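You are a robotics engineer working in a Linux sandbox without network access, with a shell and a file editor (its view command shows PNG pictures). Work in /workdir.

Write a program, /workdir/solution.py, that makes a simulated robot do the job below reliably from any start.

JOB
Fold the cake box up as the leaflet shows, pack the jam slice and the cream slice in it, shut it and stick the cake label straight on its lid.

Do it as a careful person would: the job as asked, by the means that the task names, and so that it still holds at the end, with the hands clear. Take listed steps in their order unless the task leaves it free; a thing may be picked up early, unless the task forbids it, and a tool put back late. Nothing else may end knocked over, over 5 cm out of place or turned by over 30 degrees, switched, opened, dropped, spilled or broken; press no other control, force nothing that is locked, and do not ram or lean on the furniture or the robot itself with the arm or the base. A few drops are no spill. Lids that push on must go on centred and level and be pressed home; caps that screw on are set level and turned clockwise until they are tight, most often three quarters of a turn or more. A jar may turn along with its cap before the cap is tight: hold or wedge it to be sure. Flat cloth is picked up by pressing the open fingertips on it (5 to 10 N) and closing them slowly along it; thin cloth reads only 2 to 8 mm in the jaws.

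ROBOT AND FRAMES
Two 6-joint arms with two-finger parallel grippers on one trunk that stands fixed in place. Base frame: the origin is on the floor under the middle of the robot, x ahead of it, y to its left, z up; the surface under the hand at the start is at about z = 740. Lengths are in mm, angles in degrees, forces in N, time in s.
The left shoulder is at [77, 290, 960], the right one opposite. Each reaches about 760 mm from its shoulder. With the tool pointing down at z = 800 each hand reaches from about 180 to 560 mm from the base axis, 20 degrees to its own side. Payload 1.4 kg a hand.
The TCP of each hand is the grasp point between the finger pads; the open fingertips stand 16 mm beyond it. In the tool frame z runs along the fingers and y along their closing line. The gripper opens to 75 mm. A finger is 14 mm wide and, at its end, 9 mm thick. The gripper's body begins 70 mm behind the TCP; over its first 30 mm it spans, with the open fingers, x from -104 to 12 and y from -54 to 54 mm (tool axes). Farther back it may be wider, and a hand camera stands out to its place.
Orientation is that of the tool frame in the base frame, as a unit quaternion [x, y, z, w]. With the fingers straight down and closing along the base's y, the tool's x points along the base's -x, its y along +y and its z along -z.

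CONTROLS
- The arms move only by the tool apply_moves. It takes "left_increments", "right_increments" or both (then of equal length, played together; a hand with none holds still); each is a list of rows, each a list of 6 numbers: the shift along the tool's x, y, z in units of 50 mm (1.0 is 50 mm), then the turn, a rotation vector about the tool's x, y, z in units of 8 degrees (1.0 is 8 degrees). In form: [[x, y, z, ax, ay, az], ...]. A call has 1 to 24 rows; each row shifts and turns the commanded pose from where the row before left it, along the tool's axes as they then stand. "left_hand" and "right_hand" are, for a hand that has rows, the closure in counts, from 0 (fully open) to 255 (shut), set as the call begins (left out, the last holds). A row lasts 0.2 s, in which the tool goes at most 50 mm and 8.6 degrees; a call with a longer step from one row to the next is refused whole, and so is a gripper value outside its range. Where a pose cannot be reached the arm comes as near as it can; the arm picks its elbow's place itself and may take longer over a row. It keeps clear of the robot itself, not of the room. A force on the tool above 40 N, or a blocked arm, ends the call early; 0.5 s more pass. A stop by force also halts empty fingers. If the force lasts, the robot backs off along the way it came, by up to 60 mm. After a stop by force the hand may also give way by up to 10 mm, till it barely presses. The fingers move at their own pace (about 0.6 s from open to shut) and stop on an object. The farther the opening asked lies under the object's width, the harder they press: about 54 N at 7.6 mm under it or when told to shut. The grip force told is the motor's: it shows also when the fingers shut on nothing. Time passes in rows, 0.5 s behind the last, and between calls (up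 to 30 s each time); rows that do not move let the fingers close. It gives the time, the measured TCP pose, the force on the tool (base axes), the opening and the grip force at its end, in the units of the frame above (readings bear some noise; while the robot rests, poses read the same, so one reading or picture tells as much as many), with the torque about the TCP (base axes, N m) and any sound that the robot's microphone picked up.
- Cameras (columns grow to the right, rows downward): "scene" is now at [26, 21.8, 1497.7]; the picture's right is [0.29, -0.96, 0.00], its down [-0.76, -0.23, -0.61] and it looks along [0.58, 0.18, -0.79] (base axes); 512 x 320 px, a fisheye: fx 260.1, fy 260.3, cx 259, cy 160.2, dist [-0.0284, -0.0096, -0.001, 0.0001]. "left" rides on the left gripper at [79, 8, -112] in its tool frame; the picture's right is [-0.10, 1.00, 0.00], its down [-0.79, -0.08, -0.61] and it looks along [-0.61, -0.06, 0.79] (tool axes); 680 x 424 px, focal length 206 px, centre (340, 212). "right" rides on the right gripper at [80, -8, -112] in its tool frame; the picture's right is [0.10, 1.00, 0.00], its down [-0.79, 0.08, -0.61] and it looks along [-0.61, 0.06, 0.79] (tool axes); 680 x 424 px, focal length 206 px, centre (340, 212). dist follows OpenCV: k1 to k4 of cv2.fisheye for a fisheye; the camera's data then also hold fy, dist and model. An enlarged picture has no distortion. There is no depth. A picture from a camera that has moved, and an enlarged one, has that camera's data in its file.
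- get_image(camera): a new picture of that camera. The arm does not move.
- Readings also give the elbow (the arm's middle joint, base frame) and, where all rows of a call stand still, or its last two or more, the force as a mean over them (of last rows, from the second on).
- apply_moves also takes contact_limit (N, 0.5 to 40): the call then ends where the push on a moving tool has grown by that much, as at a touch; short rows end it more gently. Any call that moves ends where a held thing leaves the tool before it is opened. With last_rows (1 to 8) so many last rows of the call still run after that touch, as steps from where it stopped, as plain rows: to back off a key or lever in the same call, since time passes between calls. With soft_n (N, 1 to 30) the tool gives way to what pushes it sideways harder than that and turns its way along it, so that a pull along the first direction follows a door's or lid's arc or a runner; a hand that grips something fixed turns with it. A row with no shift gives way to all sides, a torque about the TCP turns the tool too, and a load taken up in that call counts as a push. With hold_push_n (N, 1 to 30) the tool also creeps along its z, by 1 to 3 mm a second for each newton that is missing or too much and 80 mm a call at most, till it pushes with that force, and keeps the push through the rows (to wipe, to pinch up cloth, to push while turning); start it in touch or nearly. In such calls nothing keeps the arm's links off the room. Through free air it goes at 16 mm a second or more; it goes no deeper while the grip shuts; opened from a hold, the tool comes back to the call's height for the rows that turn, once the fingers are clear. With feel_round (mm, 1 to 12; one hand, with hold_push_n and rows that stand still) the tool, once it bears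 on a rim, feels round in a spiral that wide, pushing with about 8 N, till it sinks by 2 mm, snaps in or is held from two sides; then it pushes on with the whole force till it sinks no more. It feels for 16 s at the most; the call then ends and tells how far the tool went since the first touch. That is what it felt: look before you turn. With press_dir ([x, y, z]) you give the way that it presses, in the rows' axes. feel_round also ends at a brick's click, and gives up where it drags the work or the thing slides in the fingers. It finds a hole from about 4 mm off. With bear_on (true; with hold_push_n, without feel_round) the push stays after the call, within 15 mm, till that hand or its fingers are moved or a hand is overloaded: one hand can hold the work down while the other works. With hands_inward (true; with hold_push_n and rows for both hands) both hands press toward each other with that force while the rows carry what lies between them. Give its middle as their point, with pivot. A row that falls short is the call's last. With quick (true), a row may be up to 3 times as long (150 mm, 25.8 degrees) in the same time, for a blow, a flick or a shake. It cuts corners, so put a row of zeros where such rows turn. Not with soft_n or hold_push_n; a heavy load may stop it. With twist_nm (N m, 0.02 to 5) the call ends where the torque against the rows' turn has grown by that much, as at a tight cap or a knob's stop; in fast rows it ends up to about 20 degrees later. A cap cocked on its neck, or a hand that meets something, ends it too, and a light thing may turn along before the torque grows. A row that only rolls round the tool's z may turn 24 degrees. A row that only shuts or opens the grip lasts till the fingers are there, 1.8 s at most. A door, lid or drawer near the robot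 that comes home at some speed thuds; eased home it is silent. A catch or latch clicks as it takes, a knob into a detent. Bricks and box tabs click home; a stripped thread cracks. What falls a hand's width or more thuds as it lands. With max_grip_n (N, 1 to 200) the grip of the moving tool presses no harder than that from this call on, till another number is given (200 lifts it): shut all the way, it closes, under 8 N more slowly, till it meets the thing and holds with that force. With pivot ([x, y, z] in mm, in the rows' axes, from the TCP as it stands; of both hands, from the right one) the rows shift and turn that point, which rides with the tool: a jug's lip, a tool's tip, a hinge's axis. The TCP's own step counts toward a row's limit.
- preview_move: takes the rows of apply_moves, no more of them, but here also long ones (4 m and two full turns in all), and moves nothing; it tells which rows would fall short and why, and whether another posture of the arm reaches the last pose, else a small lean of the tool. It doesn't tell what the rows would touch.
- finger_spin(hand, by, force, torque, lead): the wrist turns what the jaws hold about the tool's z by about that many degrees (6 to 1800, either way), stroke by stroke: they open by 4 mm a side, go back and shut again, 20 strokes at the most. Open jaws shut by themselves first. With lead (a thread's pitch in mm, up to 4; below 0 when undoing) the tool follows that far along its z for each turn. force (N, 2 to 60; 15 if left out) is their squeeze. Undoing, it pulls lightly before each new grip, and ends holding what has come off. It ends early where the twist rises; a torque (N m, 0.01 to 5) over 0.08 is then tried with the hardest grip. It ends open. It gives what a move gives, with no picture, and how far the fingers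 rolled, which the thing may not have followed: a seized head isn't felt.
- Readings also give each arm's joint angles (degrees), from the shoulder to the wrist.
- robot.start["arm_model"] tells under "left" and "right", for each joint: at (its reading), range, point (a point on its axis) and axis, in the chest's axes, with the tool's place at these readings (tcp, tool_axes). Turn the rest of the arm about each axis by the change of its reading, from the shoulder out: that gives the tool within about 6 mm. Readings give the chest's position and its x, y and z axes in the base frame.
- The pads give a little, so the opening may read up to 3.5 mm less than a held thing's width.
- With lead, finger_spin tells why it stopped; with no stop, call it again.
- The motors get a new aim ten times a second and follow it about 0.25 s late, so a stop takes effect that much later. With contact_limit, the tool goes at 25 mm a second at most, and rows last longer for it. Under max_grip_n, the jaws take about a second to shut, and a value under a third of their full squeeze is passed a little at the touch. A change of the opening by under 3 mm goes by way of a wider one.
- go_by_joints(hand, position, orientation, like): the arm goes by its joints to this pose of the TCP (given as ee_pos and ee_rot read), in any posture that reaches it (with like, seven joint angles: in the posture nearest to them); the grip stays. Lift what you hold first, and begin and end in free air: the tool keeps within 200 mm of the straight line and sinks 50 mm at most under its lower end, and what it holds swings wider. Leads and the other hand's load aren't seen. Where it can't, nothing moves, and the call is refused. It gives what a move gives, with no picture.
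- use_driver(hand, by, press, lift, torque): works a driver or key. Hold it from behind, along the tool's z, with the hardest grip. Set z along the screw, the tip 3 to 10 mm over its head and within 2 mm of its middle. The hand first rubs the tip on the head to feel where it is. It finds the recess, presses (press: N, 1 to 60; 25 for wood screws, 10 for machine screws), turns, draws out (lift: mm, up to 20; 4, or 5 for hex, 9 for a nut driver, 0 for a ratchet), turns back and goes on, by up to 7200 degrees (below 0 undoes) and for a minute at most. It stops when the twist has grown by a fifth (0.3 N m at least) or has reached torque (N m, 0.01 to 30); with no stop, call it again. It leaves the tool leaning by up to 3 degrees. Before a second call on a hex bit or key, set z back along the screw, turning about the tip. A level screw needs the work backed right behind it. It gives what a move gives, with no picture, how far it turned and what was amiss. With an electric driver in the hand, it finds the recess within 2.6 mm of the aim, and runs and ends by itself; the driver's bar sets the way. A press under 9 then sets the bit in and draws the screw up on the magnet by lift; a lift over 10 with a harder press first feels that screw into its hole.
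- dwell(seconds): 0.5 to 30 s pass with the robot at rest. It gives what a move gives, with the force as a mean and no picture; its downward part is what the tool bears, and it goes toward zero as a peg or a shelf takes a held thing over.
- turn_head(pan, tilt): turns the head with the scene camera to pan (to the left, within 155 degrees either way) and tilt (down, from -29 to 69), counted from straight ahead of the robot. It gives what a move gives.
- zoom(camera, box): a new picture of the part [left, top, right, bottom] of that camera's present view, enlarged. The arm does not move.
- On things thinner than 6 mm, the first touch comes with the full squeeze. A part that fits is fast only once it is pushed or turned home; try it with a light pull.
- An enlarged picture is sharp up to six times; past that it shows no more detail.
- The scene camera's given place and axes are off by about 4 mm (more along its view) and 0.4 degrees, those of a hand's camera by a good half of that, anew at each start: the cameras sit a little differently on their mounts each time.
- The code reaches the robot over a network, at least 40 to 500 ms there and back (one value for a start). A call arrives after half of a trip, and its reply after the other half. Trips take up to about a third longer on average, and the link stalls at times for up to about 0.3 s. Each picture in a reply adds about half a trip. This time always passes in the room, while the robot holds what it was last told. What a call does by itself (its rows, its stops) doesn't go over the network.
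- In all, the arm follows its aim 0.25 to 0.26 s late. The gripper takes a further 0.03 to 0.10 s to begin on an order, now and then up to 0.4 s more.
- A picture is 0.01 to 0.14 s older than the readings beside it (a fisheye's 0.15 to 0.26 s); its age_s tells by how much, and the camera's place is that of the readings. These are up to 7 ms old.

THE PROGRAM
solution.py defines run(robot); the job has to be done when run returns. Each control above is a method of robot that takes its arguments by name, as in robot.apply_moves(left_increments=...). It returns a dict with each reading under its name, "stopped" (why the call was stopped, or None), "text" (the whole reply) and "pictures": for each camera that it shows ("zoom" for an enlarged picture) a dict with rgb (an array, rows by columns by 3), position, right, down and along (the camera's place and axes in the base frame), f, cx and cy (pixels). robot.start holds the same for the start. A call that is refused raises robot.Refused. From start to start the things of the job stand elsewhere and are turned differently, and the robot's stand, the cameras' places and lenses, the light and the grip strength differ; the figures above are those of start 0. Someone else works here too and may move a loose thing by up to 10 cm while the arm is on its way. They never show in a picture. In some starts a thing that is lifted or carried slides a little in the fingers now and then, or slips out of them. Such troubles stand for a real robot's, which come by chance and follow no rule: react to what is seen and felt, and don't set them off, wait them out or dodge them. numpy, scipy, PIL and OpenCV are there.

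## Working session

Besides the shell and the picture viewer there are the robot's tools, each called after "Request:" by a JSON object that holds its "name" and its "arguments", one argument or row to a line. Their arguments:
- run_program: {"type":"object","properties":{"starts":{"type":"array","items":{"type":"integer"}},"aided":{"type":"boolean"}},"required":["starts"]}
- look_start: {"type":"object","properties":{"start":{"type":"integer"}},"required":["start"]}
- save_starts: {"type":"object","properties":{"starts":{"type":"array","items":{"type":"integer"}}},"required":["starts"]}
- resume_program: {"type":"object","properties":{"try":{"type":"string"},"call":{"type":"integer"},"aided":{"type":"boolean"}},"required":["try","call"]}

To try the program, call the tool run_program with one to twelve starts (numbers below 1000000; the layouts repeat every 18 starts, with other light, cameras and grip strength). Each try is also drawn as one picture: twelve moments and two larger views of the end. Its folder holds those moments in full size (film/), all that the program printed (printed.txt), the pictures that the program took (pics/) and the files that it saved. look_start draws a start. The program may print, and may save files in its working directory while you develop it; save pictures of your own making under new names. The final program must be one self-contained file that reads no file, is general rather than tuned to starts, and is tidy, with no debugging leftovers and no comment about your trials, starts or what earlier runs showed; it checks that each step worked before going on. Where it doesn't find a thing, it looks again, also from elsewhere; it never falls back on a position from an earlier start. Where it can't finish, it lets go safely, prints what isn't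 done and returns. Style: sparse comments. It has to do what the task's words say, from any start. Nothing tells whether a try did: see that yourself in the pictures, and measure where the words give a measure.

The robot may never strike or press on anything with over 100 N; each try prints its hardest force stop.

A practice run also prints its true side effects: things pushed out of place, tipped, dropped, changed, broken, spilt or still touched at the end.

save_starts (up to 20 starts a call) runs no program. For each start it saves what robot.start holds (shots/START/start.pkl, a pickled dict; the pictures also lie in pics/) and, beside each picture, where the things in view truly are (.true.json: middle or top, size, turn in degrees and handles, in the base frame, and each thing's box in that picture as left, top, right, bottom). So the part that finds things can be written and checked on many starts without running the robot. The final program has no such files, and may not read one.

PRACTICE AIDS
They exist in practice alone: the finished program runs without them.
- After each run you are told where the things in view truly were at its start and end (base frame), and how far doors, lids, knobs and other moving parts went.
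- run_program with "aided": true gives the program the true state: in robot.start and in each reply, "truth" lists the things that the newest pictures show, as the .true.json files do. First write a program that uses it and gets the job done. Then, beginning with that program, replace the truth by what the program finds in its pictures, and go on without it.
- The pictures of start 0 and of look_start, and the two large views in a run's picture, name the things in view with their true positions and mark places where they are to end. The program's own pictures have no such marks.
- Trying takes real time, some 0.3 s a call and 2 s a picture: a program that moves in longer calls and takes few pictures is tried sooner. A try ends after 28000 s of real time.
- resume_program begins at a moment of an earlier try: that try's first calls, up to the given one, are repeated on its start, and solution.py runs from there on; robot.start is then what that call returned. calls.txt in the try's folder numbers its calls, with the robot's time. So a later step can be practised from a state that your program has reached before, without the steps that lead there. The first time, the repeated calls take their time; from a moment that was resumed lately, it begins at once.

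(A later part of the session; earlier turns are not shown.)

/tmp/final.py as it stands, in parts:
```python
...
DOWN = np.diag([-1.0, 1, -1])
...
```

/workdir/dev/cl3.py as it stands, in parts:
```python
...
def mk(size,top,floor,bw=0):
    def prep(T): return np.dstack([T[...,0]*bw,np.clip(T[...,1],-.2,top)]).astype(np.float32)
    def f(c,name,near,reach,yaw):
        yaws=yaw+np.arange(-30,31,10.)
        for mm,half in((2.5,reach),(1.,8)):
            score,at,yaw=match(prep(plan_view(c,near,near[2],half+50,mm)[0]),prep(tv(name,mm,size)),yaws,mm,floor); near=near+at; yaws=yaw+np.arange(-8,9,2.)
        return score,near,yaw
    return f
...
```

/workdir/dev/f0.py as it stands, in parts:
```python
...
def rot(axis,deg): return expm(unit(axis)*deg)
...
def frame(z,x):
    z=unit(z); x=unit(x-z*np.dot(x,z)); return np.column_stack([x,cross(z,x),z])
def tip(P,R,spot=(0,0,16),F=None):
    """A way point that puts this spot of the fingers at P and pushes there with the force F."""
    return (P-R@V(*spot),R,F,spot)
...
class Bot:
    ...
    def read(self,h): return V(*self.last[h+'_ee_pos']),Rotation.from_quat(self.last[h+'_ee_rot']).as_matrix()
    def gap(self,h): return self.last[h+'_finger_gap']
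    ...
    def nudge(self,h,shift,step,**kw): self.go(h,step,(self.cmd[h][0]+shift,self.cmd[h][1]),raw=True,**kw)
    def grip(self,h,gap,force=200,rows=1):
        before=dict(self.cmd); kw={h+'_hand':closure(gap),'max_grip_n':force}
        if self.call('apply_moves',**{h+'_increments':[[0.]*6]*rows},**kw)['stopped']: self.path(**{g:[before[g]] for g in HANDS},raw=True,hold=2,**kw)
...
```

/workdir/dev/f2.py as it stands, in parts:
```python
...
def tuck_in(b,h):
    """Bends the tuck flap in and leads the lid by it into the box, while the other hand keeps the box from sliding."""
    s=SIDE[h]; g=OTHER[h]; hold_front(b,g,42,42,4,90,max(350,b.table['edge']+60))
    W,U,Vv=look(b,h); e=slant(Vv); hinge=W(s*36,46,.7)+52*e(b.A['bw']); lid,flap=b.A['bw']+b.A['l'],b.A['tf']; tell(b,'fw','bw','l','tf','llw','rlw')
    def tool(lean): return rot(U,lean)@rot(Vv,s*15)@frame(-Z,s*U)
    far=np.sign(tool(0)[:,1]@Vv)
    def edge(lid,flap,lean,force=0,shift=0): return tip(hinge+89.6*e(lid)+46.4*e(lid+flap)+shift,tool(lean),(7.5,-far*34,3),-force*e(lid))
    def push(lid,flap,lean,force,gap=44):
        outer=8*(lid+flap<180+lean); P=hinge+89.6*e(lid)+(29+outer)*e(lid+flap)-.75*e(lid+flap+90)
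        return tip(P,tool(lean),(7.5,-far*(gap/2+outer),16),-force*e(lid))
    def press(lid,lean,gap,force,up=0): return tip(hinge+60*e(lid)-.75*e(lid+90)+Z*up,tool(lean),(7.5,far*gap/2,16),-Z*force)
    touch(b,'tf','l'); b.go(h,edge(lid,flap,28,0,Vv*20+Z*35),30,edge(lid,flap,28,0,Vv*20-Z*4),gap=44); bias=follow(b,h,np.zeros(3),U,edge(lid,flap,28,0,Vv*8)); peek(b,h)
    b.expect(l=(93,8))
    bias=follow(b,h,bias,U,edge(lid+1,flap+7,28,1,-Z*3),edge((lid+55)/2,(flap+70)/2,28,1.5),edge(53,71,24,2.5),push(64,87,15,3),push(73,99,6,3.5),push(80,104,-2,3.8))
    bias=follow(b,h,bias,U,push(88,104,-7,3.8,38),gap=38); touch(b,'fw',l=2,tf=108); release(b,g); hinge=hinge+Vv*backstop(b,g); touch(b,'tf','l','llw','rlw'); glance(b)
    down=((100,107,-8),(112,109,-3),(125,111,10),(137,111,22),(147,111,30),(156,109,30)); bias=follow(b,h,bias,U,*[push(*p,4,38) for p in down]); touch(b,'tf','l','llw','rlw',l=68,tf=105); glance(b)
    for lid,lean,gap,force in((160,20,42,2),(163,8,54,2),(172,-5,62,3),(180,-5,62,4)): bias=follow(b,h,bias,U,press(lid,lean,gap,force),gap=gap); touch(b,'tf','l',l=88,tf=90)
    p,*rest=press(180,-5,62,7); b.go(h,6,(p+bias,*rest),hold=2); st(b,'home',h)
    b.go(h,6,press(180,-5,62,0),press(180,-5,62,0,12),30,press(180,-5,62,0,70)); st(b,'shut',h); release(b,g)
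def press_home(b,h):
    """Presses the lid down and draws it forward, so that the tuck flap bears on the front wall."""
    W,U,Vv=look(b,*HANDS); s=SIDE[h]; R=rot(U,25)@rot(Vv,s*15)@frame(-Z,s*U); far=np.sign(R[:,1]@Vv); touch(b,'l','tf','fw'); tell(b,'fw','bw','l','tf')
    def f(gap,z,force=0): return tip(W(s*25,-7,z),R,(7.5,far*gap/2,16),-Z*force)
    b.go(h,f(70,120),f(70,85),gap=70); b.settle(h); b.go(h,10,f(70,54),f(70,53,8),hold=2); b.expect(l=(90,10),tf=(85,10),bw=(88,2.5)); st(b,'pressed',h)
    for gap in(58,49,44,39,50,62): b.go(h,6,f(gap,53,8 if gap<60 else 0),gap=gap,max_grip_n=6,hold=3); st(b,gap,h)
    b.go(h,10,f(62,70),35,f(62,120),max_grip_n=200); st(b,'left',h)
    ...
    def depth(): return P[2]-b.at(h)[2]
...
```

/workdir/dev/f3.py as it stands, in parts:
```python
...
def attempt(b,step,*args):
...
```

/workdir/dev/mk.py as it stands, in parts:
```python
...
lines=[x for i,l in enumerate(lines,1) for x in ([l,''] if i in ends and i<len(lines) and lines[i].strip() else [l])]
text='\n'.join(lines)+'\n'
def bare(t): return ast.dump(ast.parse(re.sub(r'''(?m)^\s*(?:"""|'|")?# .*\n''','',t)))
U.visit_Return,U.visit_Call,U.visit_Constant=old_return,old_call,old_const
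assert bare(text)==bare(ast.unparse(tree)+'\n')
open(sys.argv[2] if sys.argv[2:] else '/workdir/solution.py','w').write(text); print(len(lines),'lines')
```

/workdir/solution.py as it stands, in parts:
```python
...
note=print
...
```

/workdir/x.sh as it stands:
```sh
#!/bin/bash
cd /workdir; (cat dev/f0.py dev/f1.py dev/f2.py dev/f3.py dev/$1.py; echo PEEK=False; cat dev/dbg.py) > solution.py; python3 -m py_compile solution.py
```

```bash
cd /workdir; cat dev/f3.py; cat dev/e67.py | head -60; grep -n "def nudge" -A8 dev/f1.py; grep -n "def grip" -A8 dev/f1.py; grep -n "def go" -A8 dev/f1.py
```

```text
'# ---- the job'
def back_off(b):
    """Lets go with both hands, the working one first, and moves them aside."""
    for h in sorted(HANDS,key=lambda h:h in b.exits):
        with suppress(Upset,b.robot.Refused):
            p,R=b.pose(h)
            if h in b.exits: release(b,h)
            elif p[2]<TABLE+150: b.go(h,(p,R)); b.grip(h,b.gap(h)+22); b.go(h,20,(p-R[:,2]*40,R),(p-R[:,2]*40+Z*40,R))
    for h in HANDS:
        with suppress(Upset,b.robot.Refused): b.aside(h)
def attempt(b,step,*args):
    for _ in range(3):
        before=dict(b.prior); note('==',step.__name__,*[a for a in args if np.isscalar(a)])
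        try: return step(b,*args)
        except(Upset,b.robot.Refused) as upset: trouble=str(upset); dev_upset(b,step,upset)
        '# the hinges now stand somewhere between where they were and where they should be'
        for hinge,(mean,spread) in b.prior.items(): b.prior[hinge]=((2*mean+before[hinge][0])/3,max(spread,abs(mean-before[hinge][0])/3.5))
        back_off(b)
    raise Undone(trouble)
def fold_box(b):
    attempt(b,calibrate)
    for name in(LABEL,*SLICES): attempt(b,locate,name)
    stops=stages(b); first=first_hand(b); second=OTHER[first]; moves=[(first,SIDE[first])]
    if b.B[0,1]<0:
        '# the lid points at the robot: each hand turns the blank half of the way'
        stops.insert(0,(np.maximum(stops[1][0],(380,-np.inf,0)),0)); second='left'; moves=[('left',1),('right',1)]
    room=free_room(b,stops,(first,second)); note(stops,first)
    for name in sorted(SLICES,key=lambda n:b.things[n][0][0]): attempt(b,make_room,name,*room)
    attempt(b,side_flap,first,-18 if b.O[0]>345 else 18)
    for move,stop in zip(moves,stops): attempt(b,slide_box,*move,stop)
    attempt(b,side_flap,second,18)
    for h in('right','left'): attempt(b,lid_wing,h)
    attempt(b,slide_box,'right',1,stops[-2])
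    for step in(start_front,tuck_flap,back_wall,front_wall): attempt(b,step)
    attempt(b,slide_box,'right',1,stops[-1])
    for h in('right','left'): attempt(b,ear,h,'b'); attempt(b,ear,h,'f'); attempt(b,side_wall,h)
    attempt(b,wing_in,'left'); back_off(b)
def pack_slices(b):
    for name,u in zip(SLICES,(33,-31)): attempt(b,pack,name,u)
def shut_box(b): attempt(b,wing_in,'right'); attempt(b,shut_lid)
def label_box(b): attempt(b,lay_label); attempt(b,press_label)
def run(robot):
    b=Bot(robot); parts={'folding the box':fold_box,'packing the slices':pack_slices,'shutting the box':shut_box,'sticking the label on':label_box}
    try:
        for name in list(parts): parts[name](b); del parts[name]
    except Exception as trouble: print(f'Not done: {", ".join(parts)} ({trouble})')
    back_off(b)
SINK,STEP=7,1
def lab(b,h='right'):
    t=truth().get(LABEL)
    if not t: return None
    p,R=b.pose(h); return [*np.round((world(t['centre'])-p-R[:,2]*16)@R).astype(int).tolist(),t['tilt'],t['centre'][2],t['yaw']]
def pick(b,h,FIRST):
    off=24.5; P,yaw=b.things[LABEL]; along=rot(Z,yaw)[:,1]; R=frame(-Z,-along); P=P-along*off
    b.go(h,tip(P+Z*25,R),gap=62,max_grip_n=200); b.settle(h,2); s,Q,turn=find(b.hand_view(h)[0],LABEL,b.things[LABEL][0],25,yaw)
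    if s<.5: return None
    if not hasattr(b,'home'): b.home=Q; b.yaw=yaw
    at=((Q-b.home)@rot(Z,b.yaw))[1]
    if at>8: return None
    b.things[LABEL]=(Q,turn); along=rot(Z,turn)[:,1]; R=frame(-Z,-along); P=Q-along*(off+max(at-1,0))
    b.go(h,tip(P+Z*12,R),8,tip(P+Z*5,R)); b.settle(h,2)
    def depth(): return P[2]-b.at(h)[2]
    def sink():
        for k in range(5):
            if depth()<FIRST-.8: b.nudge(h,-Z*min(FIRST-depth(),6)-along*2*(k>2),4)
    sink(); b.grip(h,52); sink(); d0=depth(); y0=(b.at(h)-P)@R[:,1]
    b.nudge(h,-Z*SINK,STEP,gap=38.5,max_grip_n=6,hold=1); d1=depth(); y1=(b.at(h)-P)@R[:,1]
    for _ in range(3):
        if depth()<8.5 or b.gap(h)>45: b.nudge(h,-Z*2-along*1.5,1.2,hold=1)
    d=depth(); b.grip(h,38.3,rows=2); b.go(h,8,tip(P+Z*8,R),20,tip(P+Z*20,R),hold=1); b.hand_view(h); x=lab(b); n=D.n
    Rh=frame(-Z,-rot(Z,b.yaw)[:,1]); P=b.home+Rh@R.T@(P-Q)+along*getattr(b,'fix',0); R=Rh; b.go(h,8,tip(P+Z*1,R),hold=1)
    for g in(43,46.5,50,58): b.grip(h,g,rows=2)
    b.fix=np.clip(getattr(b,'fix',0)-.4*at,-5,5); b.go(h,10,tip(P+Z*25,R)); print('T',FIRST,n,'at',round(at,1),'d',round(d0,1),round(d1,1),round(d,1),'y',round(y0,1),round(y1,1),*(x or['?'])); return True
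def run(robot):
    b=Bot(robot); calibrate(b); P,yaw=locate(b,LABEL); h='right'; b.go(h,tip(P+Z*70,frame(-Z,-rot(Z,yaw)[:,1])))
    for n in range(16):
        if not pick(b,h,(4.6,6.2)[n%2]): print('LOST',D.n,lab(b)); return
```

```bash
cd /workdir; grep -n "class Bot" -A120 dev/f1.py | cut -c1-260
```

```text
(no output)
```

```bash
cd /workdir; sed -n 121,325p dev/f1.py | cut -c1-240 | grep -n "def locate" -A40; ls dev/e6*.py; diff dev/e66.py dev/e67.py
```

```text
193:def locate(b,name):
194-    for c,near,reach in views_of(b,name):
195-        score,P,yaw=found=find(c,name,near,reach)
196-        if reach>90: score,P,yaw=max(find(b.scene(P,50),name,P,20),found,key=lambda f:f[0]-.2*(f is found))
197-        dev_found(b,name,score,P,yaw)
198-        if score>.6: b.things[name]=(P,yaw); return P,yaw
199-    raise Upset(f'the {name} is not to be seen')
200-def close_look(b,h,name):
201-    """Where the hand's camera sees the thing under the fingers, unless it has been moved."""
202-    P,yaw=b.things[name]; score,Q,turn=find(b.hand_view(h)[0],name,P,25,yaw,close=name in SLICES); turn=(turn-yaw+90)%180-90
203-    note('  close',name,round(score,2),Q-P,round(turn,1))
204-    if score<.58 or norm(Q-P)>20 or abs(turn)>10: raise Upset(f'the {name} has been moved')
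205-    return Q
dev/e6.py
dev/e60.py
dev/e61.py
dev/e62.py
dev/e63.py
dev/e64.py
dev/e65.py
dev/e66.py
dev/e67.py
1c1
< FIRST,SINK,STEP=7,4,.6
---
> SINK,STEP=7,1
6c6
< def pick(b,h):
---
> def pick(b,h,FIRST):
26c26
<     b.fix=np.clip(getattr(b,'fix',0)-.4*at,-5,5); b.go(h,10,tip(P+Z*25,R)); print('T',n,'at',round(at,1),'d',round(d0,1),round(d1,1),round(d,1),'y',round(y0,1),round(y1,1),*(x or['?'])); return True
---
>     b.fix=np.clip(getattr(b,'fix',0)-.4*at,-5,5); b.go(h,10,tip(P+Z*25,R)); print('T',FIRST,n,'at',round(at,1),'d',round(d0,1),round(d1,1),round(d,1),'y',round(y0,1),round(y1,1),*(x or['?'])); return True
29,30c29,30
<     for n in range(7):
<         if not pick(b,h): print('LOST',D.n,lab(b)); return
---
>     for n in range(16):
>         if not pick(b,h,(4.6,6.2)[n%2]): print('LOST',D.n,lab(b)); return
```

```bash
cd /workdir; grep -n "class " dev/f0.py dev/f1.py; sed -n 1,171p dev/f0.py | cut -c1-260
```

```text
dev/f0.py:15:class Upset(Exception): """A step did not come off; it may be tried again."""
dev/f0.py:16:class Undone(Exception): """A step failed at every try."""
dev/f0.py:71:class Bot:
dev/f1.py:218:class Sight:
"""Folds the cake box, packs both slices, shuts the box and labels its lid.

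Box frame: the origin is the middle of the base, u runs along its length, v toward the lid.
Hinges (0 is flat): fw, bw front and back wall, l lid, tf tuck flap and, after r or l for the
side, fe, be front and back ear, lw lid wing, ow, wt, iw outer wall, wall top and inner wall.
"""
import re
from contextlib import suppress
import cv2
import numpy as np
from scipy.optimize import least_squares
from scipy.spatial.transform import Rotation
HANDS=('left','right'); SIDE={'right':1,'left':-1}; OTHER={'left':'right','right':'left'}; TABLE=740.; SLICES=('jam slice','cream slice'); LABEL='cake label'
X,Y,Z=np.eye(3); DOWN=np.diag([-1.,1,-1])
class Upset(Exception): """A step did not come off; it may be tried again."""
class Undone(Exception): """A step failed at every try."""
'# ---- geometry'
def V(*a): return np.array(a,float)
def norm(v): return float(np.sqrt(np.dot(v,v)))
def unit(v): return np.asarray(v,float)/norm(v)
def cross(a,b): return np.array([a[1]*b[2]-a[2]*b[1],a[2]*b[0]-a[0]*b[2],a[0]*b[1]-a[1]*b[0]])
def expm(w): return cv2.Rodrigues(np.radians(np.asarray(w,float)))[0]
def logm(R): return np.degrees(Rotation.from_matrix(R).as_rotvec())
def rot(axis,deg): return expm(unit(axis)*deg)
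def sind(a): return np.sin(np.radians(a))
def cosd(a): return np.cos(np.radians(a))
def heading(B): return float(np.degrees(np.arctan2(B[1,0],B[0,0])))
def turned(angle): return (angle+180)%360-180
def slant(level): return lambda a:level*cosd(a)+Z*sind(a)
def frame(z,x):
    z=unit(z); x=unit(x-z*np.dot(x,z)); return np.column_stack([x,cross(z,x),z])
def tip(P,R,spot=(0,0,16),F=None):
    """A way point that puts this spot of the fingers at P and pushes there with the force F."""
    return (P-R@V(*spot),R,F,spot)
'# ---- the arms'
JOINT_AT=V([60,300,919],[80,300,960],[80,300,1224],[325,300,1284],[364.5,300,1210],[325,300,1174.7])
JOINT_AXIS=V([0,0,-1],[0,1,0],[0,1,0],[0,1,0],[1,0,0],[0,0,1])
Q_REF=V(0,0,90,90,90,0); Q_MIN=V(-148,-88,2,-88,2,-118); Q_MAX=V(173,118,175,88,178,118); Q_MID=V(20,40,90,50,90,0); Q_HOME=V(0,45,85,50,90,0)
STIFFNESS=V(80,80,80,10,10,10); GAIN=1-V(7,0,2.5,7,3.5,0)/1000; PLAY=V(.16,0,0,.06,.04,.03)
def shoulder(h): return JOINT_AT[0]*(1,-SIDE[h],1)
def fk(h,q):
    """The tool's place and axes, the Jacobian, and the joints' places."""
    m=V(1,-SIDE[h],1); pts=np.vstack([JOINT_AT,(281,300,1043.7)])*m; axes=JOINT_AXIS*m*m[1]; R=DOWN
    for j in range(6):
        Q=expm(axes[j]*(q[j]-Q_REF[j])); o=pts[j].copy()
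        pts[j:]=(pts[j:]-o)@Q.T+o; axes[j:]=axes[j:]@Q.T; R=Q@R
    return pts[6],R,np.vstack([np.cross(axes,pts[6]-pts[:6]).T,axes.T]),pts[:6]
def ik(h,p,R):
    """Joint angles for a pose, whatever their stops, and by how far the arm is too short."""
    s=-SIDE[h]; upper,fore=264,252.24; w=p+R@V(-44,0,-166.3)-(60,s*300,960); swing=np.degrees(np.arctan2(-s*w[1],w[0])); M=expm(Z*s*swing)@R@DOWN
    pitch=np.arctan2(M[0,2],M[2,2]); x=np.hypot(w[0],w[1])-20+74*np.sin(pitch); z=w[2]+74*np.cos(pitch)
    bend=np.arccos(np.clip((x*x+z*z-upper**2-fore**2)/(2*upper*fore),-1,1)); rise=np.degrees(np.arctan2(x,z)-np.arctan2(fore*np.sin(bend),upper+fore*np.cos(bend))); elbow=np.degrees(bend)+13.761
    wrist=(np.degrees(pitch)-rise-elbow+180,90-s*np.degrees(np.arcsin(np.clip(M[1,2],-1,1))),s*np.degrees(np.arctan2(M[1,0],M[1,1])))
    return V(swing,rise,elbow,*wrist),max(np.hypot(x,z)-upper-fore,0)
def slack(h,p,R):
    q,short=ik(h,p,R)
    return min((q-Q_MIN).min(),(Q_MAX-q).min(),q[2]-30)-short
def arm_shift(h,error):
    """The joints' zero errors turn the tool but hardly move it at Q_HOME; the shoulders sag a little."""
    Q=expm((-.41*SIDE[h],-.22,0)); o=shoulder(h)
    return o-Q@o+error[6:]+fk(h,Q_HOME)[0]-fk(h,Q_HOME+error[:6])[0],Q
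def true_pose(h,q,error):
    t,Q=arm_shift(h,error); p,R=fk(h,Q_MID+(q-Q_MID)*GAIN+error[:6])[:2]
    return t+Q@p,Q@R
def on_deck(p,R):
    """Whether the hand's camera would meet the robot's body."""
    camera=p+R@V(79,0,-112)
    return camera[0]<194 and camera[2]<894
def closure(gap): return int(round(np.clip(255*(1-gap/75),0,255)))
def rows_of(poses): return [[*map(float,R0.T@(p-p0)/50),*map(float,logm(R0.T@R)/8)] for (p0,R0),(p,R) in zip(poses,poses[1:])]
class Bot:
    """The robot, moved in true poses, and what is known of the things before it."""
    def __init__(self,robot):
        self.robot=robot; self.last=robot.start; self.clicks=0; self.cmd={h:self.read(h) for h in HANDS}; self.aim=dict(self.cmd)
        self.error={h:np.zeros(9) for h in HANDS}; self.mount={h:np.zeros(6) for h in HANDS}; self.eye=(np.zeros(3),np.eye(3))
        self.prior={n:(0,1.5) for n in HINGES}; self.A=dict.fromkeys(HINGES,0); self.things={}; self.exits={}; self.seen=False; self.adrift=set()
        self.O=self.B=self.table=self.pink=self.head=self.sight=None
    def call(self,name,**kw):
        reply=getattr(self.robot,name)(**kw); text=reply['text']; self.clicks+='click' in text
        if 'left_ee_pos' in reply: self.last=reply
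        if 'commanded pose is now the measured' in text: self.cmd={h:self.read(h) for h in HANDS}
        elif 'out of reach' in text: self.cmd.update({h:self.read(h) for h in HANDS if h+'_increments' in kw})
        if reply['stopped']: self.adrift=set(HANDS)
        dev_call(self,name,kw,reply)
        return reply
    def read(self,h): return V(*self.last[h+'_ee_pos']),Rotation.from_quat(self.last[h+'_ee_rot']).as_matrix()
    def gap(self,h): return self.last[h+'_finger_gap']
    def joints(self,h):
        q=ik(h,*self.read(h))[0]
        return q-PLAY*np.tanh((ik(h,*self.cmd[h])[0]-q)/.3)
    def pose(self,h): return true_pose(h,self.joints(h),self.error[h])
    def at(self,h):
        p,R=self.pose(h); return p+R@V(*self.aim[h][3])
    def command(self,h,p,R,F,spot):
        """What to ask for so that the tool truly gets to p, R and pushes there with the force F."""
        t,Q=arm_shift(h,self.error[h]); q=ik(h,Q.T@(p-t),Q.T@R)[0]; q=Q_MID+(q-self.error[h][:6]-Q_MID)/GAIN
        if F is not None: q=q+np.degrees(fk(h,q)[2].T@np.r_[F,cross(R@V(*spot),F)]/1000/STIFFNESS)
        return fk(h,q)[:2]
    def within_reach(self,h,p,R,F=None,spot=(0,0,16)):
        """Leans the tool toward the shoulder where the wrist would meet its stop."""
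        point=p+R@V(*spot); axis=cross((point-shoulder(h))*(1,1,0),Z)
        for lean in range(0,26,2):
            w=tip(point,rot(axis,lean)@R,spot,F); q=ik(h,*w[:2])[0]
            if q[3]-self.error[h][3]<83 and q[2]>28: break
        else: return p,R,F,spot
        for _ in range(6):
            if on_deck(*w[:2]): w=tip(point,rot(Y,2)@w[1],spot,F)
        dev_lean(self,h,lean)
        return w
    def path(self,left=(),right=(),turn=8.5,hold=0,raw=False,tries=2,**kw):
        """Way points for each hand; a bare number among them sets the length of the rows from there on."""
        ways={}; pace={}; step=48; self.seen=False
        for h,way in zip(HANDS,(left,right)):
            for w in way:
                if np.isscalar(w): pace[len(ways.get(h,()))]=w
                else: ways.setdefault(h,[]).append(w if raw else self.within_reach(h,*w))
        if not raw:
            dev_plan(self,ways,kw)
            self.aim.update({h:way[-1] for h,way in ways.items()}); ways={h:[self.command(h,*w) for w in way] for h,way in ways.items()}
        poses={h:[self.cmd[h]] for h in ways}
        for k in range(max(map(len,ways.values()))):
            step=pace.get(k,step); legs={h:(*poses[h][-1],*way[min(k,len(way)-1)]) for h,way in ways.items()}
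            n=int(max(max(norm(p-p0)/step,norm(logm(R0.T@R))/turn) for p0,R0,p,R in legs.values()))+1
            for h,(p0,R0,p,R) in legs.items(): poses[h]+=[(p0+(p-p0)*i/n,R0@expm(logm(R0.T@R)*i/n)) for i in range(1,n+1)]
        poses={h:t+t[-1:]*hold for h,t in poses.items()}; count=max(map(len,poses.values()))-1
        for i in range(0,count,24):
            part={h:t[i:i+25] for h,t in poses.items()}; self.cmd.update({h:t[-1] for h,t in part.items()}); before=dict(self.cmd)
            reply=self.call('apply_moves',**{h+'_increments':rows_of(t) for h,t in part.items()},**kw)
            if reply['stopped'] and tries>0:
                '# a stop resets the commands of both hands'
                row=re.search(r'row (\d+)',reply['text']); done=min(i+(int(row[1]) if row else 0),count)
                rest={h:[12,*poses[h][done:]] if h in poses else [before[h]] for h in HANDS}
                return self.path(**rest,raw=True,tries=tries-(.25 if 'left the tool' in reply['text'] else 1),**kw)
            if reply['stopped'] or 'out of reach' in reply['text']: raise Upset('a move was cut short')
    def go(self,h,*way,gap=None,**kw):
        if gap is not None: kw[h+'_hand']=closure(gap)
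        self.path(**{h:way},**kw)
    def move(self,hold=0,raw=False,**points): self.path(**{h:[w] for h,w in points.items()},hold=hold,raw=raw)
    def nudge(self,h,shift,step,**kw): self.go(h,step,(self.cmd[h][0]+shift,self.cmd[h][1]),raw=True,**kw)
    def grip(self,h,gap,force=200,rows=1):
        before=dict(self.cmd); kw={h+'_hand':closure(gap),'max_grip_n':force}
        if self.call('apply_moves',**{h+'_increments':[[0.]*6]*rows},**kw)['stopped']: self.path(**{g:[before[g]] for g in HANDS},raw=True,hold=2,**kw)
    def settle(self,h,n=1):
        """Makes up for what friction and weight leave between the tool and its aim."""
        for _ in range(n):
            p,R=self.pose(h); shift=self.aim[h][0]-p; turn=logm(self.aim[h][1]@R.T)
            if max(norm(shift),norm(turn))>.7: self.move(**{h:(self.cmd[h][0]+shift,expm(turn)@self.cmd[h][1])},raw=True)
    def rest(self,R,**places):
        away={h:(p,R) for h,p in places.items() if norm(self.aim[h][0]-p)>40}
        if away: self.move(**away,hold=1)
        '# after a stop only a move to a named pose makes sure what the arm has been told'
        for h in sorted(self.adrift&set(places)):
            p,R=self.cmd[h]; self.adrift.remove(h)
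            with suppress(self.robot.Refused): self.call('go_by_joints',hand=h,position=p.tolist(),orientation=Rotation.from_matrix(R).as_quat().tolist(),like=list(self.last[h+'_joint angles']))
    def aside(self,*hands): self.rest(DOWN,**{h:V(300,-SIDE[h]*285,925) for h in hands})
    def stow(self,*hands): self.rest(rot(Y,-12)@DOWN,**{h:V(270,320,1020) if h=='left' else V(230,-420,1020) for h in hands})
    def expect(self,**hinges):
        """Each hinge's likely angle, and how far it may be off."""
        self.prior.update(hinges); self.seen=False
    def scene(self,P=None,half=66):
        """The head camera's picture, enlarged round the point P if one is given."""
        if P is None: c=self.head=self.call('get_image',camera='scene')['pictures']['scene']
        else:
            u,v=np.clip(project(self.head,P),half,V(*self.head['rgb'].shape[1::-1])-half).astype(int).tolist()
            c=self.call('zoom',camera='scene',box=[u-half,v-half,u+half,v+half])['pictures']['zoom']
        p,R=camera_pose(c)
        return with_pose(c,p+self.eye[0],self.eye[1]@R)
    def hand_view(self,h):
        """A hand camera's picture, and that camera's place and axes on the tool."""
        c=self.call('get_image',camera=h)['pictures'][h]; tp,tR=self.read(h); a,A=self.pose(h); p,R=camera_pose(c); at,axes=tR.T@(p-tp),tR.T@R; m=self.mount[h]
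        return with_pose(c,a+A@(at+axes@m[:3]),A@axes@expm(m[3:])),at,axes
```

```bash
cd /workdir; for i in 0 1 2 3; do cp dev/f$i.py dev/f${i}_098.py; done
python3 - <<'E'
def sub(f,a,b):
    s=open(f).read(); assert s.count(a)==1,(f,a,s.count(a)); open(f,'w').write(s.replace(a,b))
sub('dev/f2.py',"max(350,b.table['edge']+60))","max(360,b.table['edge']+60))")
sub('dev/f2.py',"R=rot(U,25)@rot(Vv,s*15)@frame(-Z,s*U); far","R=rot(U,np.clip(25-(352-b.O[0])*.45,12,25))@rot(Vv,s*15)@frame(-Z,s*U); far")
sub('dev/f2.py',"""    for k in range(5):
        if depth()<3.2: b.nudge(h,-Z*min(4-depth(),6)-along*2*(k>2),4)
    '# sinking while the jaws close slowly makes the label bow upward'
    b.grip(h,52); b.exits[h]=([tip(P+Z*4,R)],58,[tip(P+Z*60,R)]); note('  sunk',round(depth(),1)); b.nudge(h,-Z*7,1,gap=38.5,max_grip_n=6,hold=1); note('  sunk',round(depth(),1),b.gap(h))
""","""    def sink_to(goal):
        for k in range(5):
            if depth()<goal-.8: b.nudge(h,-Z*min(goal-depth(),6)-along*2*(k>2),4)
    first,further,pace=next(b.picks); sink_to(first); b.grip(h,52); sink_to(first); b.exits[h]=([tip(P+Z*4,R)],58,[tip(P+Z*60,R)]); note('  sunk',round(depth(),1))
    '# sinking while the jaws close slowly makes the label bow upward'
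    b.nudge(h,-Z*further,pace,gap=38.5,max_grip_n=6,hold=1); note('  sunk',round(depth(),1),b.gap(h))
""")
sub('dev/f0.py',"self.O=self.B=self.table=self.pink=self.head=self.sight=None","self.O=self.B=self.table=self.pink=self.head=self.sight=None; self.picks=cycle(LABEL_PICKS)")
sub('dev/f0.py',"from contextlib import suppress\n","from contextlib import suppress\nfrom itertools import cycle\n")
sub('dev/f0.py',"X,Y,Z=np.eye(3); DOWN=np.diag([-1.,1,-1])\n","X,Y,Z=np.eye(3); DOWN=np.diag([-1.,1,-1])\n'# ways to take the label: how deep the fingertips start, how far they sink as they close, and how far in a row'\nLABEL_PICKS=((4.6,7,1),(7,4,.6),(6,6,1))\n")
sub('dev/f3.py',"def attempt(b,step,*args):\n    for _ in range(3):","def attempt(b,step,*args,tries=3):\n    for _ in range(tries):")
sub('dev/f3.py',"attempt(b,lay_label);","attempt(b,lay_label,tries=7);")
E
python3 dev/mk.py final; sed -n 1,45p solution.py; grep -n "def take_label" -A48 solution.py; grep -nE "note\(|dev_|peek|touch\(|tell\(|glance|truth|\bst\(" solution.py; python3 -m pyflakes solution.py; cp solution.py dev/final_101.py
```

```text
1952 lines
"""Folds the cake box, packs both slices, shuts the box and labels its lid.

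Box frame: the origin is the middle of the base, u runs along its length, v toward the lid.
Hinges (0 is flat): fw, bw front and back wall, l lid, tf tuck flap and, after r or l for the
side, fe, be front and back ear, lw lid wing, ow, wt, iw outer wall, wall top and inner wall.
"""

import re
from contextlib import suppress
from itertools import cycle

import cv2
import numpy as np
from scipy.optimize import least_squares
from scipy.spatial.transform import Rotation

HANDS = ('left', 'right')
SIDE = {'right': 1, 'left': -1}
OTHER = {'left': 'right', 'right': 'left'}
TABLE = 740.0
SLICES = ('jam slice', 'cream slice')
LABEL = 'cake label'
X, Y, Z = np.eye(3)
DOWN = np.diag([-1.0, 1, -1])


# ways to take the label: how deep the fingertips start, how far they sink as they close, and how far in a row

LABEL_PICKS = ((4.6, 7, 1), (7, 4, 0.6), (6, 6, 1))


class Upset(Exception):
    """A step did not come off; it may be tried again."""


class Undone(Exception):
    """A step failed at every try."""


# ---- geometry


def vec(*a):
    return np.array(a, float)

1768:def take_label(b, h):
1769-    """Bows the label up between the fingers, so that they keep off its glue."""
1770-    b.stow(h)
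1771-    look(b, OTHER[h])
1772-    P, yaw = locate(b, LABEL)
1773-    along = rot(Z, yaw)[:, 1]
1774-    R = frame(-Z, -along)
1775-    P = P - along * 24.5
1776-    b.go(h, tip(P + Z * 60, R), tip(P + Z * 25, R), gap=62)
1777-    b.settle(h, 2)
1778-    P = close_look(b, h, LABEL) - along * 24.5
1779-    b.go(h, tip(P + Z * 12, R), 8, tip(P + Z * 5, R))
1780-    b.settle(h, 2)
1781-
1782-    def depth():
1783-        return P[2] - b.at(h)[2]
1784-
1785-    def sink_to(goal):
1786-        for k in range(5):
1787-            if depth() < goal - 0.8:
1788-                b.nudge(h, -Z * min(goal - depth(), 6) - along * 2 * (k > 2), 4)
1789-
1790-    first, further, pace = next(b.picks)
1791-    sink_to(first)
1792-    b.grip(h, 52)
1793-    sink_to(first)
1794-    b.exits[h] = ([tip(P + Z * 4, R)], 58, [tip(P + Z * 60, R)])
1795-    # sinking while the jaws close slowly makes the label bow upward
1796-    b.nudge(h, -Z * further, pace, gap=38.5, max_grip_n=6, hold=1)
1797-    for _ in range(3):
1798-        if depth() < 8.5 or b.gap(h) > 45:
1799-            b.nudge(h, -Z * 2 - along * 1.5, 1.2, hold=1)
1800-    b.grip(h, 38.5, rows=2)
1801-    b.go(h, 8, tip(P + Z * 8, R), hold=1)
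1802-    check_label(b, h)
1803-    b.exits[h] = ((25, tip(P + Z * 40, R), 8, tip(P + Z * 2, R)), *b.exits[h][1:])
1804-    b.go(h, 20, tip(P + Z * 40, R), hold=1)
1805-    check_label(b, h)
1806-
1807-
1808-def on_lid(b, c):
1809-    score, P, yaw = find(c, LABEL, b.O + b.B @ vec(22, 0, 54), 40, heading(b.B), (210, 130, 145))
1810-    return (P, yaw) if score > 0.5 else None
1811-
1812-
1813-def lay_label(b):
1814-    h = 'right'
1815-    take_label(b, h)
1816-    W = bring_over(b, h, lambda W: [tip(W(22, -27, z), frame(-Z, -b.B[:, 1])) for z in (115, 80)])
python3.13: No module named pyflakes
```

```bash
cd /workdir; python3 - <<'E'
s=open('dev/mk.py').read()
s=s.replace("text='\\n'.join(lines)+'\\n'\n","text=re.sub(r'\\n\\n\\n(# (?!----).*)\\n\\n',r'\\n\\n\\1\\n','\\n'.join(lines)+'\\n')\n")
open('dev/mk.py','w').write(s)
E
python3 dev/mk.py final; sed -n 20,32p solution.py; cp solution.py dev/final_101.py; python3 dev/mk.py dev
```

```text
1952 lines
TABLE = 740.0
SLICES = ('jam slice', 'cream slice')
LABEL = 'cake label'
X, Y, Z = np.eye(3)
DOWN = np.diag([-1.0, 1, -1])

# ways to take the label: how deep the fingertips start, how far they sink as they close, and how far in a row
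LABEL_PICKS = ((4.6, 7, 1), (7, 4, 0.6), (6, 6, 1))


class Upset(Exception):
    """A step did not come off; it may be tried again."""
```

Request:
{"name": "run_program", "arguments": {
  "starts": [113,213,220,69],
  "aided": true
}}

```text
start 113: the program ran to its end; ended at 824 s after 537 calls; force stops 0; side effects: none; picture: runs/101_start113/film.png
truly, at the start (base frame, mm): cake box middle [320.0, -40.0, 741.0], turned -117.0 degrees; jam slice middle [238.0, 159.0, 753.0], turned -88.0 degrees; cake box inside top [323.0, -42.0, 742.0], turned -117.0 degrees; cream slice middle [375.0, 386.0, 753.0], turned 69.0 degrees; cake label middle [353.0, -340.0, 815.0], turned -98.0 degrees; cake box left front ear middle [305.0, 84.0, 741.0], turned to -0.0 degrees (shut 90.0, open 0.0); cake box left wall top middle [384.0, 85.0, 741.0], turned to -0.0 degrees (shut 90.0, open 0.0); cake box left outer wall middle [371.0, 60.0, 741.0], turned to -0.0 degrees (shut 90.0, open 0.0); cake box left inner wall middle [397.0, 109.0, 741.0], turned to -0.0 degrees (shut 90.0, open 0.0); cake box right back ear middle [335.0, -164.0, 741.0], turned to 0.0 degrees (shut 90.0, open 0.0); cake box right outer wall middle [269.0, -139.0, 741.0], turned to -0.0 degrees (shut 90.0, open 0.0); cake box right wall top middle [256.0, -165.0, 741.0], turned to -0.0 degrees (shut 90.0, open 0.0); cake box right inner wall middle [243.0, -189.0, 741.0], turned to -0.0 degrees (shut 90.0, open 0.0); cake box front wall middle [256.0, -7.0, 741.0], turned to 0.0 degrees (shut 90.0, open 0.0); cake box right lid wing middle [403.0, -192.0, 741.0], turned to 0.0 degrees (shut 90.0, open 0.0); cake box back wall middle [384.0, -73.0, 741.0], turned to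 -0.0 degrees (shut 90.0, open 0.0)
truly, at the end (base frame, mm): cake box middle [360.0, -3.0, 741.0], turned -86.0 degrees; cream slice middle [356.0, 25.0, 755.0], turned 9.0 degrees; cake label middle [360.0, -26.0, 792.0], turned -86.0 degrees; label feeder middle [401.0, -347.0, 777.0], turned -98.0 degrees; cake box right wall top middle [366.0, -87.0, 793.0], turned to 93.6 degrees (shut 90.0, open 0.0); cake box left wall top middle [354.0, 80.0, 793.0], turned to 93.3 degrees (shut 90.0, open 0.0); cake box right front ear middle [339.0, -89.0, 766.0], turned to 89.4 degrees (shut 90.0, open 0.0); cake box right outer wall middle [367.0, -89.0, 767.0], turned to 89.5 degrees (shut 90.0, open 0.0); cake box right inner wall middle [366.0, -84.0, 767.0], turned to 85.6 degrees (shut 90.0, open 0.0); cake box left outer wall middle [354.0, 83.0, 767.0], turned to 89.5 degrees (shut 90.0, open 0.0); cake box right lid wing middle [369.0, -78.0, 772.0], turned to 97.8 degrees (shut 90.0, open 0.0); cake box left inner wall middle [354.0, 77.0, 767.0], turned to 85.9 degrees (shut 90.0, open 0.0); cake box left lid wing middle [358.0, 71.0, 772.0], turned to 99.7 degrees (shut 90.0, open 0.0); cake box lid middle [364.0, -3.0, 791.0], turned to 95.6 degrees (shut 90.0, open 0.0); cake box front wall middle [313.0, -7.0, 767.0], turned to 88.1 degrees (shut 90.0, open 0.0); cake box tuck flap middle [318.0, -6.0, 766.0], turned to 83.4 degrees (shut 90.0, open 0.0)
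truly, parts that move: cake box left front ear turns from 90 (shut) to 0 (open) degrees: -0 at the start, -43.9 to 172 on the way, 89.4 at the end; cake box left wall top turns from 90 (shut) to 0 (open) degrees: -0 at the start, -0 to 139.3 on the way, 93.3 at the end; cake box left outer wall turns from 90 (shut) to 0 (open) degrees: -0 at the start, -0.1 to 90 on the way, 89.5 at the end; cake box left inner wall turns from 90 (shut) to 0 (open) degrees: -0 at the start, -0 to 107.4 on the way, 85.9 at the end; cake box right back ear turns from 90 (shut) to 0 (open) degrees: 0 at the start, -22.3 to 172 on the way, 89.3 at the end; cake box right outer wall turns from 90 (shut) to 0 (open) degrees: -0 at the start, -0.3 to 90.6 on the way, 89.5 at the end; cake box right wall top turns from 90 (shut) to 0 (open) degrees: -0 at the start, -0 to 146.5 on the way, 93.6 at the end; cake box right inner wall turns from 90 (shut) to 0 (open) degrees: -0 at the start, -0.7 to 106.8 on the way, 85.6 at the end
537; 823;

start 213: the program ran to its end; ended at 1094 s after 553 calls; force stops 0; side effects: none; picture: runs/101_start213/film.png
truly, at the start (base frame, mm): cake box middle [453.0, -2.0, 741.0], turned -122.0 degrees; jam slice middle [392.0, 184.0, 753.0], turned -40.0 degrees; cake box inside top [457.0, -4.0, 742.0], turned -122.0 degrees; cream slice middle [605.0, 166.0, 755.0], turned -84.0 degrees; cake label middle [537.0, -475.0, 815.0], turned -76.0 degrees; cake box right inner wall middle [364.0, -144.0, 741.0], turned to -0.0 degrees (shut 90.0, open 0.0); cake box right wall top middle [379.0, -121.0, 741.0], turned to -0.0 degrees (shut 90.0, open 0.0); cake box right front ear middle [339.0, -52.0, 741.0], turned to -0.0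 degrees (shut 90.0, open 0.0); cake box right outer wall middle [394.0, -97.0, 741.0], turned to -0.0 degrees (shut 90.0, open 0.0); cake box right back ear middle [458.0, -126.0, 741.0], turned to 0.0 degrees (shut 90.0, open 0.0); cake box front wall middle [393.0, 36.0, 741.0], turned to -0.0 degrees (shut 90.0, open 0.0); cake box left front ear middle [449.0, 123.0, 741.0], turned to -0.0 degrees (shut 90.0, open 0.0); cake box right lid wing middle [524.0, -160.0, 741.0], turned to 0.0 degrees (shut 90.0, open 0.0); cake box back wall middle [515.0, -40.0, 741.0], turned to 0.0 degrees (shut 90.0, open 0.0); cake box left outer wall middle [513.0, 93.0, 741.0], turned to -0.0 degrees (shut 90.0, open 0.0); cake box left wall top middle [528.0, 117.0, 741.0], turned to -0.0 degrees (shut 90.0, open 0.0)
truly, at the end (base frame, mm): cake box middle [387.0, -23.0, 741.0], turned -90.0 degrees; cream slice middle [390.0, 8.0, 755.0], turned -5.0 degrees; cake label middle [384.0, -45.0, 792.0], turned -90.0 degrees; cake box right wall top middle [387.0, -106.0, 793.0], turned to 90.7 degrees (shut 90.0, open 0.0); cake box right front ear middle [359.0, -106.0, 766.0], turned to 89.3 degrees (shut 90.0, open 0.0); cake box right outer wall middle [387.0, -109.0, 767.0], turned to 89.5 degrees (shut 90.0, open 0.0); cake box right inner wall middle [387.0, -104.0, 768.0], turned to 88.5 degrees (shut 90.0, open 0.0); cake box right lid wing middle [389.0, -96.0, 772.0], turned to 101.2 degrees (shut 90.0, open 0.0); cake box left wall top middle [386.0, 61.0, 793.0], turned to 90.5 degrees (shut 90.0, open 0.0); cake box left front ear middle [358.0, 61.0, 766.0], turned to 89.3 degrees (shut 90.0, open 0.0); cake box left outer wall middle [386.0, 63.0, 767.0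], turned to 89.4 degrees (shut 90.0, open 0.0); cake box left inner wall middle [386.0, 58.0, 768.0], turned to 88.7 degrees (shut 90.0, open 0.0); cake box left lid wing middle [388.0, 52.0, 772.0], turned to 98.8 degrees (shut 90.0, open 0.0); cake box lid middle [388.0, -23.0, 791.0], turned to 93.4 degrees (shut 90.0, open 0.0); cake box front wall middle [339.0, -23.0, 767.0], turned to 86.7 degrees (shut 90.0, open 0.0); cake box tuck flap middle [343.0, -23.0, 766.0], turned to 85.9 degrees (shut 90.0, open 0.0)
truly, parts that move: cake box right inner wall turns from 90 (shut) to 0 (open) degrees: -0 at the start, -0.9 to 102.8 on the way, 88.5 at the end; cake box right wall top turns from 90 (shut) to 0 (open) degrees: -0 at the start, -0 to 149.4 on the way, 90.7 at the end; cake box right front ear turns from 90 (shut) to 0 (open) degrees: -0 at the start, -58 to 172 on the way, 89.3 at the end; cake box right outer wall turns from 90 (shut) to 0 (open) degrees: -0 at the start, -0.2 to 90.5 on the way, 89.5 at the end; cake box right back ear turns from 90 (shut) to 0 (open) degrees: 0 at the start, -11 to 172 on the way, 89.4 at the end; cake box front wall turns from 90 (shut) to 0 (open) degrees: -0 at the start, -0 to 158.7 on the way, 86.7 at the end; cake box left front ear turns from 90 (shut) to 0 (open) degrees: -0 at the start, -58 to 172 on the way, 89.3 at the end; cake box right lid wing turns from 90 (shut) to 0 (open) degrees: 0 at the start, 0 to 172 on the way, 101.2 at the end
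553; 1093;

start 220: the program ran to its end; ended at 833 s after 549 calls; force stops 0; side effects: none; picture: runs/101_start220/film.png
truly, at the start (base frame, mm): cake box middle [460.0, 22.0, 741.0], turned -63.0 degrees; jam slice middle [529.0, 290.0, 753.0], turned -35.0 degrees; cake box inside top [464.0, 23.0, 742.0], turned -63.0 degrees; cream slice middle [421.0, 293.0, 753.0], turned 67.0 degrees; cake label middle [502.0, -325.0, 815.0], turned -66.0 degrees; cake box front wall middle [396.0, -10.0, 741.0], turned to 0.0 degrees (shut 90.0, open 0.0); cake box right front ear middle [443.0, -102.0, 741.0], turned to -0.0 degrees (shut 90.0, open 0.0); cake box left front ear middle [351.0, 82.0, 741.0], turned to -0.0 degrees (shut 90.0, open 0.0); cake box right outer wall middle [510.0, -78.0, 741.0], turned to -0.0 degrees (shut 90.0, open 0.0); cake box right wall top middle [523.0, -104.0, 741.0], turned to -0.0 degrees (shut 90.0, open 0.0); cake box right inner wall middle [535.0, -129.0, 741.0], turned to -0.0 degrees (shut 90.0, open 0.0); cake box left outer wall middle [410.0, 122.0, 741.0], turned to -0.0 degrees (shut 90.0, open 0.0); cake box right back ear middle [569.0, -39.0, 741.0], turned to 0.0 degrees (shut 90.0, open 0.0); cake box back wall middle [524.0, 54.0, 741.0], turned to -0.0 degrees (shut 90.0, open 0.0); cake box left wall top middle [397.0, 147.0, 741.0], turned to -0.0 degrees (shut 90.0, open 0.0); label feeder middle [545.0, -306.0, 777.0], turned -66.0 degrees
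truly, at the end (base frame, mm): cake box middle [389.0, 72.0, 741.0], turned -90.0 degrees; jam slice middle [391.0, 37.0, 755.0], turned -1.0 degrees; cream slice middle [392.0, 100.0, 755.0], turned -179.0 degrees; cake label middle [391.0, 47.0, 792.0], turned -89.0 degrees; cake box left wall top middle [389.0, 155.0, 793.0], turned to 92.4 degrees (shut 90.0, open 0.0); cake box left front ear middle [361.0, 155.0, 767.0], turned to 89.3 degrees (shut 90.0, open 0.0); cake box left outer wall middle [389.0, 158.0, 767.0], turned to 89.4 degrees (shut 90.0, open 0.0); cake box left inner wall middle [389.0, 152.0, 768.0], turned to 86.8 degrees (shut 90.0, open 0.0); cake box left lid wing middle [393.0, 146.0, 772.0], turned to 98.1 degrees (shut 90.0, open 0.0); cake box lid middle [393.0, 72.0, 791.0], turned to 96.3 degrees (shut 90.0, open 0.0); cake box front wall middle [341.0, 72.0, 767.0], turned to 86.0 degrees (shut 90.0, open 0.0); cake box tuck flap middle [347.0, 72.0, 766.0], turned to 82.5 degrees (shut 90.0, open 0.0); label feeder middle [545.0, -306.0, 777.0], turned -66.0 degrees; cake box back wall middle [437.0, 71.0, 767.0], turned to 86.3 degrees (shut 90.0, open 0.0); cake box right wall top middle [389.0, -12.0, 793.0], turned to 88.5 degrees (shut 90.0, open 0.0); cake box right front ear middle [361.0, -12.0, 767.0], turned to 89.3 degrees (shut 90.0, open 0.0)
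truly, parts that move: cake box front wall turns from 90 (shut) to 0 (open) degrees: 0 at the start, 0 to 153.4 on the way, 86 at the end; cake box right front ear turns from 90 (shut) to 0 (open) degrees: -0 at the start, -38.7 to 172 on the way, 89.3 at the end; cake box left front ear turns from 90 (shut) to 0 (open) degrees: -0 at the start, -38.7 to 172 on the way, 89.3 at the end; cake box right outer wall turns from 90 (shut) to 0 (open) degrees: -0 at the start, -0.7 to 90.5 on the way, 89.4 at the end; cake box right wall top turns from 90 (shut) to 0 (open) degrees: -0 at the start, -0 to 150.3 on the way, 88.5 at the end; cake box right inner wall turns from 90 (shut) to 0 (open) degrees: -0 at the start, -2.3 to 107.3 on the way, 90.7 at the end; cake box left outer wall turns from 90 (shut) to 0 (open) degrees: -0 at the start, -0.9 to 90.2 on the way, 89.4 at the end; cake box right back ear turns from 90 (shut) to 0 (open) degrees: 0 at the start, -13.4 to 171.8 on the way, 89.3 at the end
549; 832; ; pack@380: the cream slice has been moved

start 69: the program ran to its end; ended at 836 s after 563 calls; force stops 0; side effects: none; picture: runs/101_start69/film.png
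truly, at the start (base frame, mm): cake box middle [453.0, -2.0, 741.0], turned -122.0 degrees; jam slice middle [392.0, 184.0, 753.0], turned -40.0 degrees; cake box inside top [457.0, -4.0, 742.0], turned -122.0 degrees; cream slice middle [605.0, 166.0, 755.0], turned -84.0 degrees; cake label middle [537.0, -475.0, 815.0], turned -76.0 degrees; cake box right inner wall middle [364.0, -144.0, 741.0], turned to -0.0 degrees (shut 90.0, open 0.0); cake box right wall top middle [379.0, -121.0, 741.0], turned to -0.0 degrees (shut 90.0, open 0.0); cake box right outer wall middle [394.0, -97.0, 741.0], turned to -0.0 degrees (shut 90.0, open 0.0); cake box left front ear middle [449.0, 123.0, 741.0], turned to -0.0 degrees (shut 90.0, open 0.0); cake box right back ear middle [458.0, -126.0, 741.0], turned to 0.0 degrees (shut 90.0, open 0.0); cake box right front ear middle [339.0, -52.0, 741.0], turned to -0.0 degrees (shut 90.0, open 0.0); cake box front wall middle [393.0, 36.0, 741.0], turned to -0.0 degrees (shut 90.0, open 0.0); cake box right lid wing middle [524.0, -160.0, 741.0], turned to 0.0 degrees (shut 90.0, open 0.0); cake box left outer wall middle [513.0, 93.0, 741.0], turned to -0.0 degrees (shut 90.0, open 0.0); cake box left wall top middle [528.0, 117.0, 741.0], turned to -0.0 degrees (shut 90.0, open 0.0); cake box left inner wall middle [543.0, 140.0, 741.0], turned to -0.0 degrees (shut 90.0, open 0.0)
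truly, at the end (base frame, mm): cake box middle [393.0, -23.0, 741.0], turned -92.0 degrees; cream slice middle [390.0, 6.0, 755.0], turned -3.0 degrees; cake label middle [394.0, -45.0, 792.0], turned -91.0 degrees; cake box right wall top middle [391.0, -106.0, 793.0], turned to 90.3 degrees (shut 90.0, open 0.0); cake box right front ear middle [363.0, -106.0, 767.0], turned to 89.3 degrees (shut 90.0, open 0.0); cake box right outer wall middle [391.0, -109.0, 767.0], turned to 89.4 degrees (shut 90.0, open 0.0); cake box right inner wall middle [391.0, -104.0, 768.0], turned to 88.9 degrees (shut 90.0, open 0.0); cake box right lid wing middle [395.0, -97.0, 772.0], turned to 99.6 degrees (shut 90.0, open 0.0); cake box left wall top middle [396.0, 61.0, 793.0], turned to 91.5 degrees (shut 90.0, open 0.0); cake box left front ear middle [367.0, 62.0, 767.0], turned to 89.3 degrees (shut 90.0, open 0.0); cake box left outer wall middle [396.0, 63.0, 767.0], turned to 89.4 degrees (shut 90.0, open 0.0); cake box left inner wall middle [395.0, 58.0, 768.0], turned to 87.7 degrees (shut 90.0, open 0.0); cake box left lid wing middle [399.0, 53.0, 772.0], turned to 96.3 degrees (shut 90.0, open 0.0); cake box left back ear middle [423.0, 60.0, 766.0], turned to 89.3 degrees (shut 90.0, open 0.0); cake box lid middle [397.0, -23.0, 791.0], turned to 95.9 degrees (shut 90.0, open 0.0); cake box front wall middle [345.0, -21.0, 767.0], turned to 85.5 degrees (shut 90.0, open 0.0)
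truly, parts that move: cake box right inner wall turns from 90 (shut) to 0 (open) degrees: -0 at the start, -3.1 to 100.9 on the way, 88.9 at the end; cake box right wall top turns from 90 (shut) to 0 (open) degrees: -0 at the start, -0 to 151.3 on the way, 90.3 at the end; cake box right outer wall turns from 90 (shut) to 0 (open) degrees: -0 at the start, -0.7 to 90.1 on the way, 89.4 at the end; cake box left front ear turns from 90 (shut) to 0 (open) degrees: -0 at the start, -52.2 to 172 on the way, 89.3 at the end; cake box right back ear turns from 90 (shut) to 0 (open) degrees: 0 at the start, -13.2 to 172 on the way, 89.3 at the end; cake box right front ear turns from 90 (shut) to 0 (open) degrees: -0 at the start, -52.2 to 172 on the way, 89.3 at the end; cake box front wall turns from 90 (shut) to 0 (open) degrees: -0 at the start, -0 to 157.2 on the way, 85.5 at the end; cake box right lid wing turns from 90 (shut) to 0 (open) degrees: 0 at the start, 0 to 172 on the way, 99.6 at the end
563; 836; ; lay_label@512: the label is not in the fingers
```

```bash
cd /workdir; cp dev/final_101.py solution.py; python3 -c "import ast;ast.parse(open('solution.py').read())"; grep -cE "dev_|truth|note\(" solution.py; cat dev/fv.py
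```

```text
0
import sys,glob,numpy as np
from PIL import Image,ImageDraw
runs=sorted(glob.glob(f'/workdir/runs/{sys.argv[1]}_start*')); im=Image.new('RGB',(6*250,(len(runs)+1)//2*250))
for k,r in enumerate(runs):
    fs=sorted(glob.glob(r+'/pics/*.png'),key=lambda f:int(f.split('/')[-1].split('_')[0])); n=lambda f:int(f.split('/')[-1].split('_')[0])
    left=[f for f in fs if f.endswith('left.png')][-1]; Z=[f for f in fs if f.endswith('zoom.png') and n(f)>n(left)]
    right=[f for f in fs if f.endswith('right.png') and n(f)>n(left)][0]; shut=[f for f in Z if n(f)<n(right)][-2]
    for j,f in enumerate((Z[3],shut,Z[-1])):
        a=Image.open(f); w,h=a.size; a=a.crop((w*.15,h*.25,w*.85,h*.95)).resize((250,250),Image.LANCZOS); ImageDraw.Draw(a).text((4,4),f'{r[-3:]} {n(f)}',fill='yellow'); im.paste(a,((k%2*3+j)*250,k//2*250))
im.save('/tmp/a.png')
```

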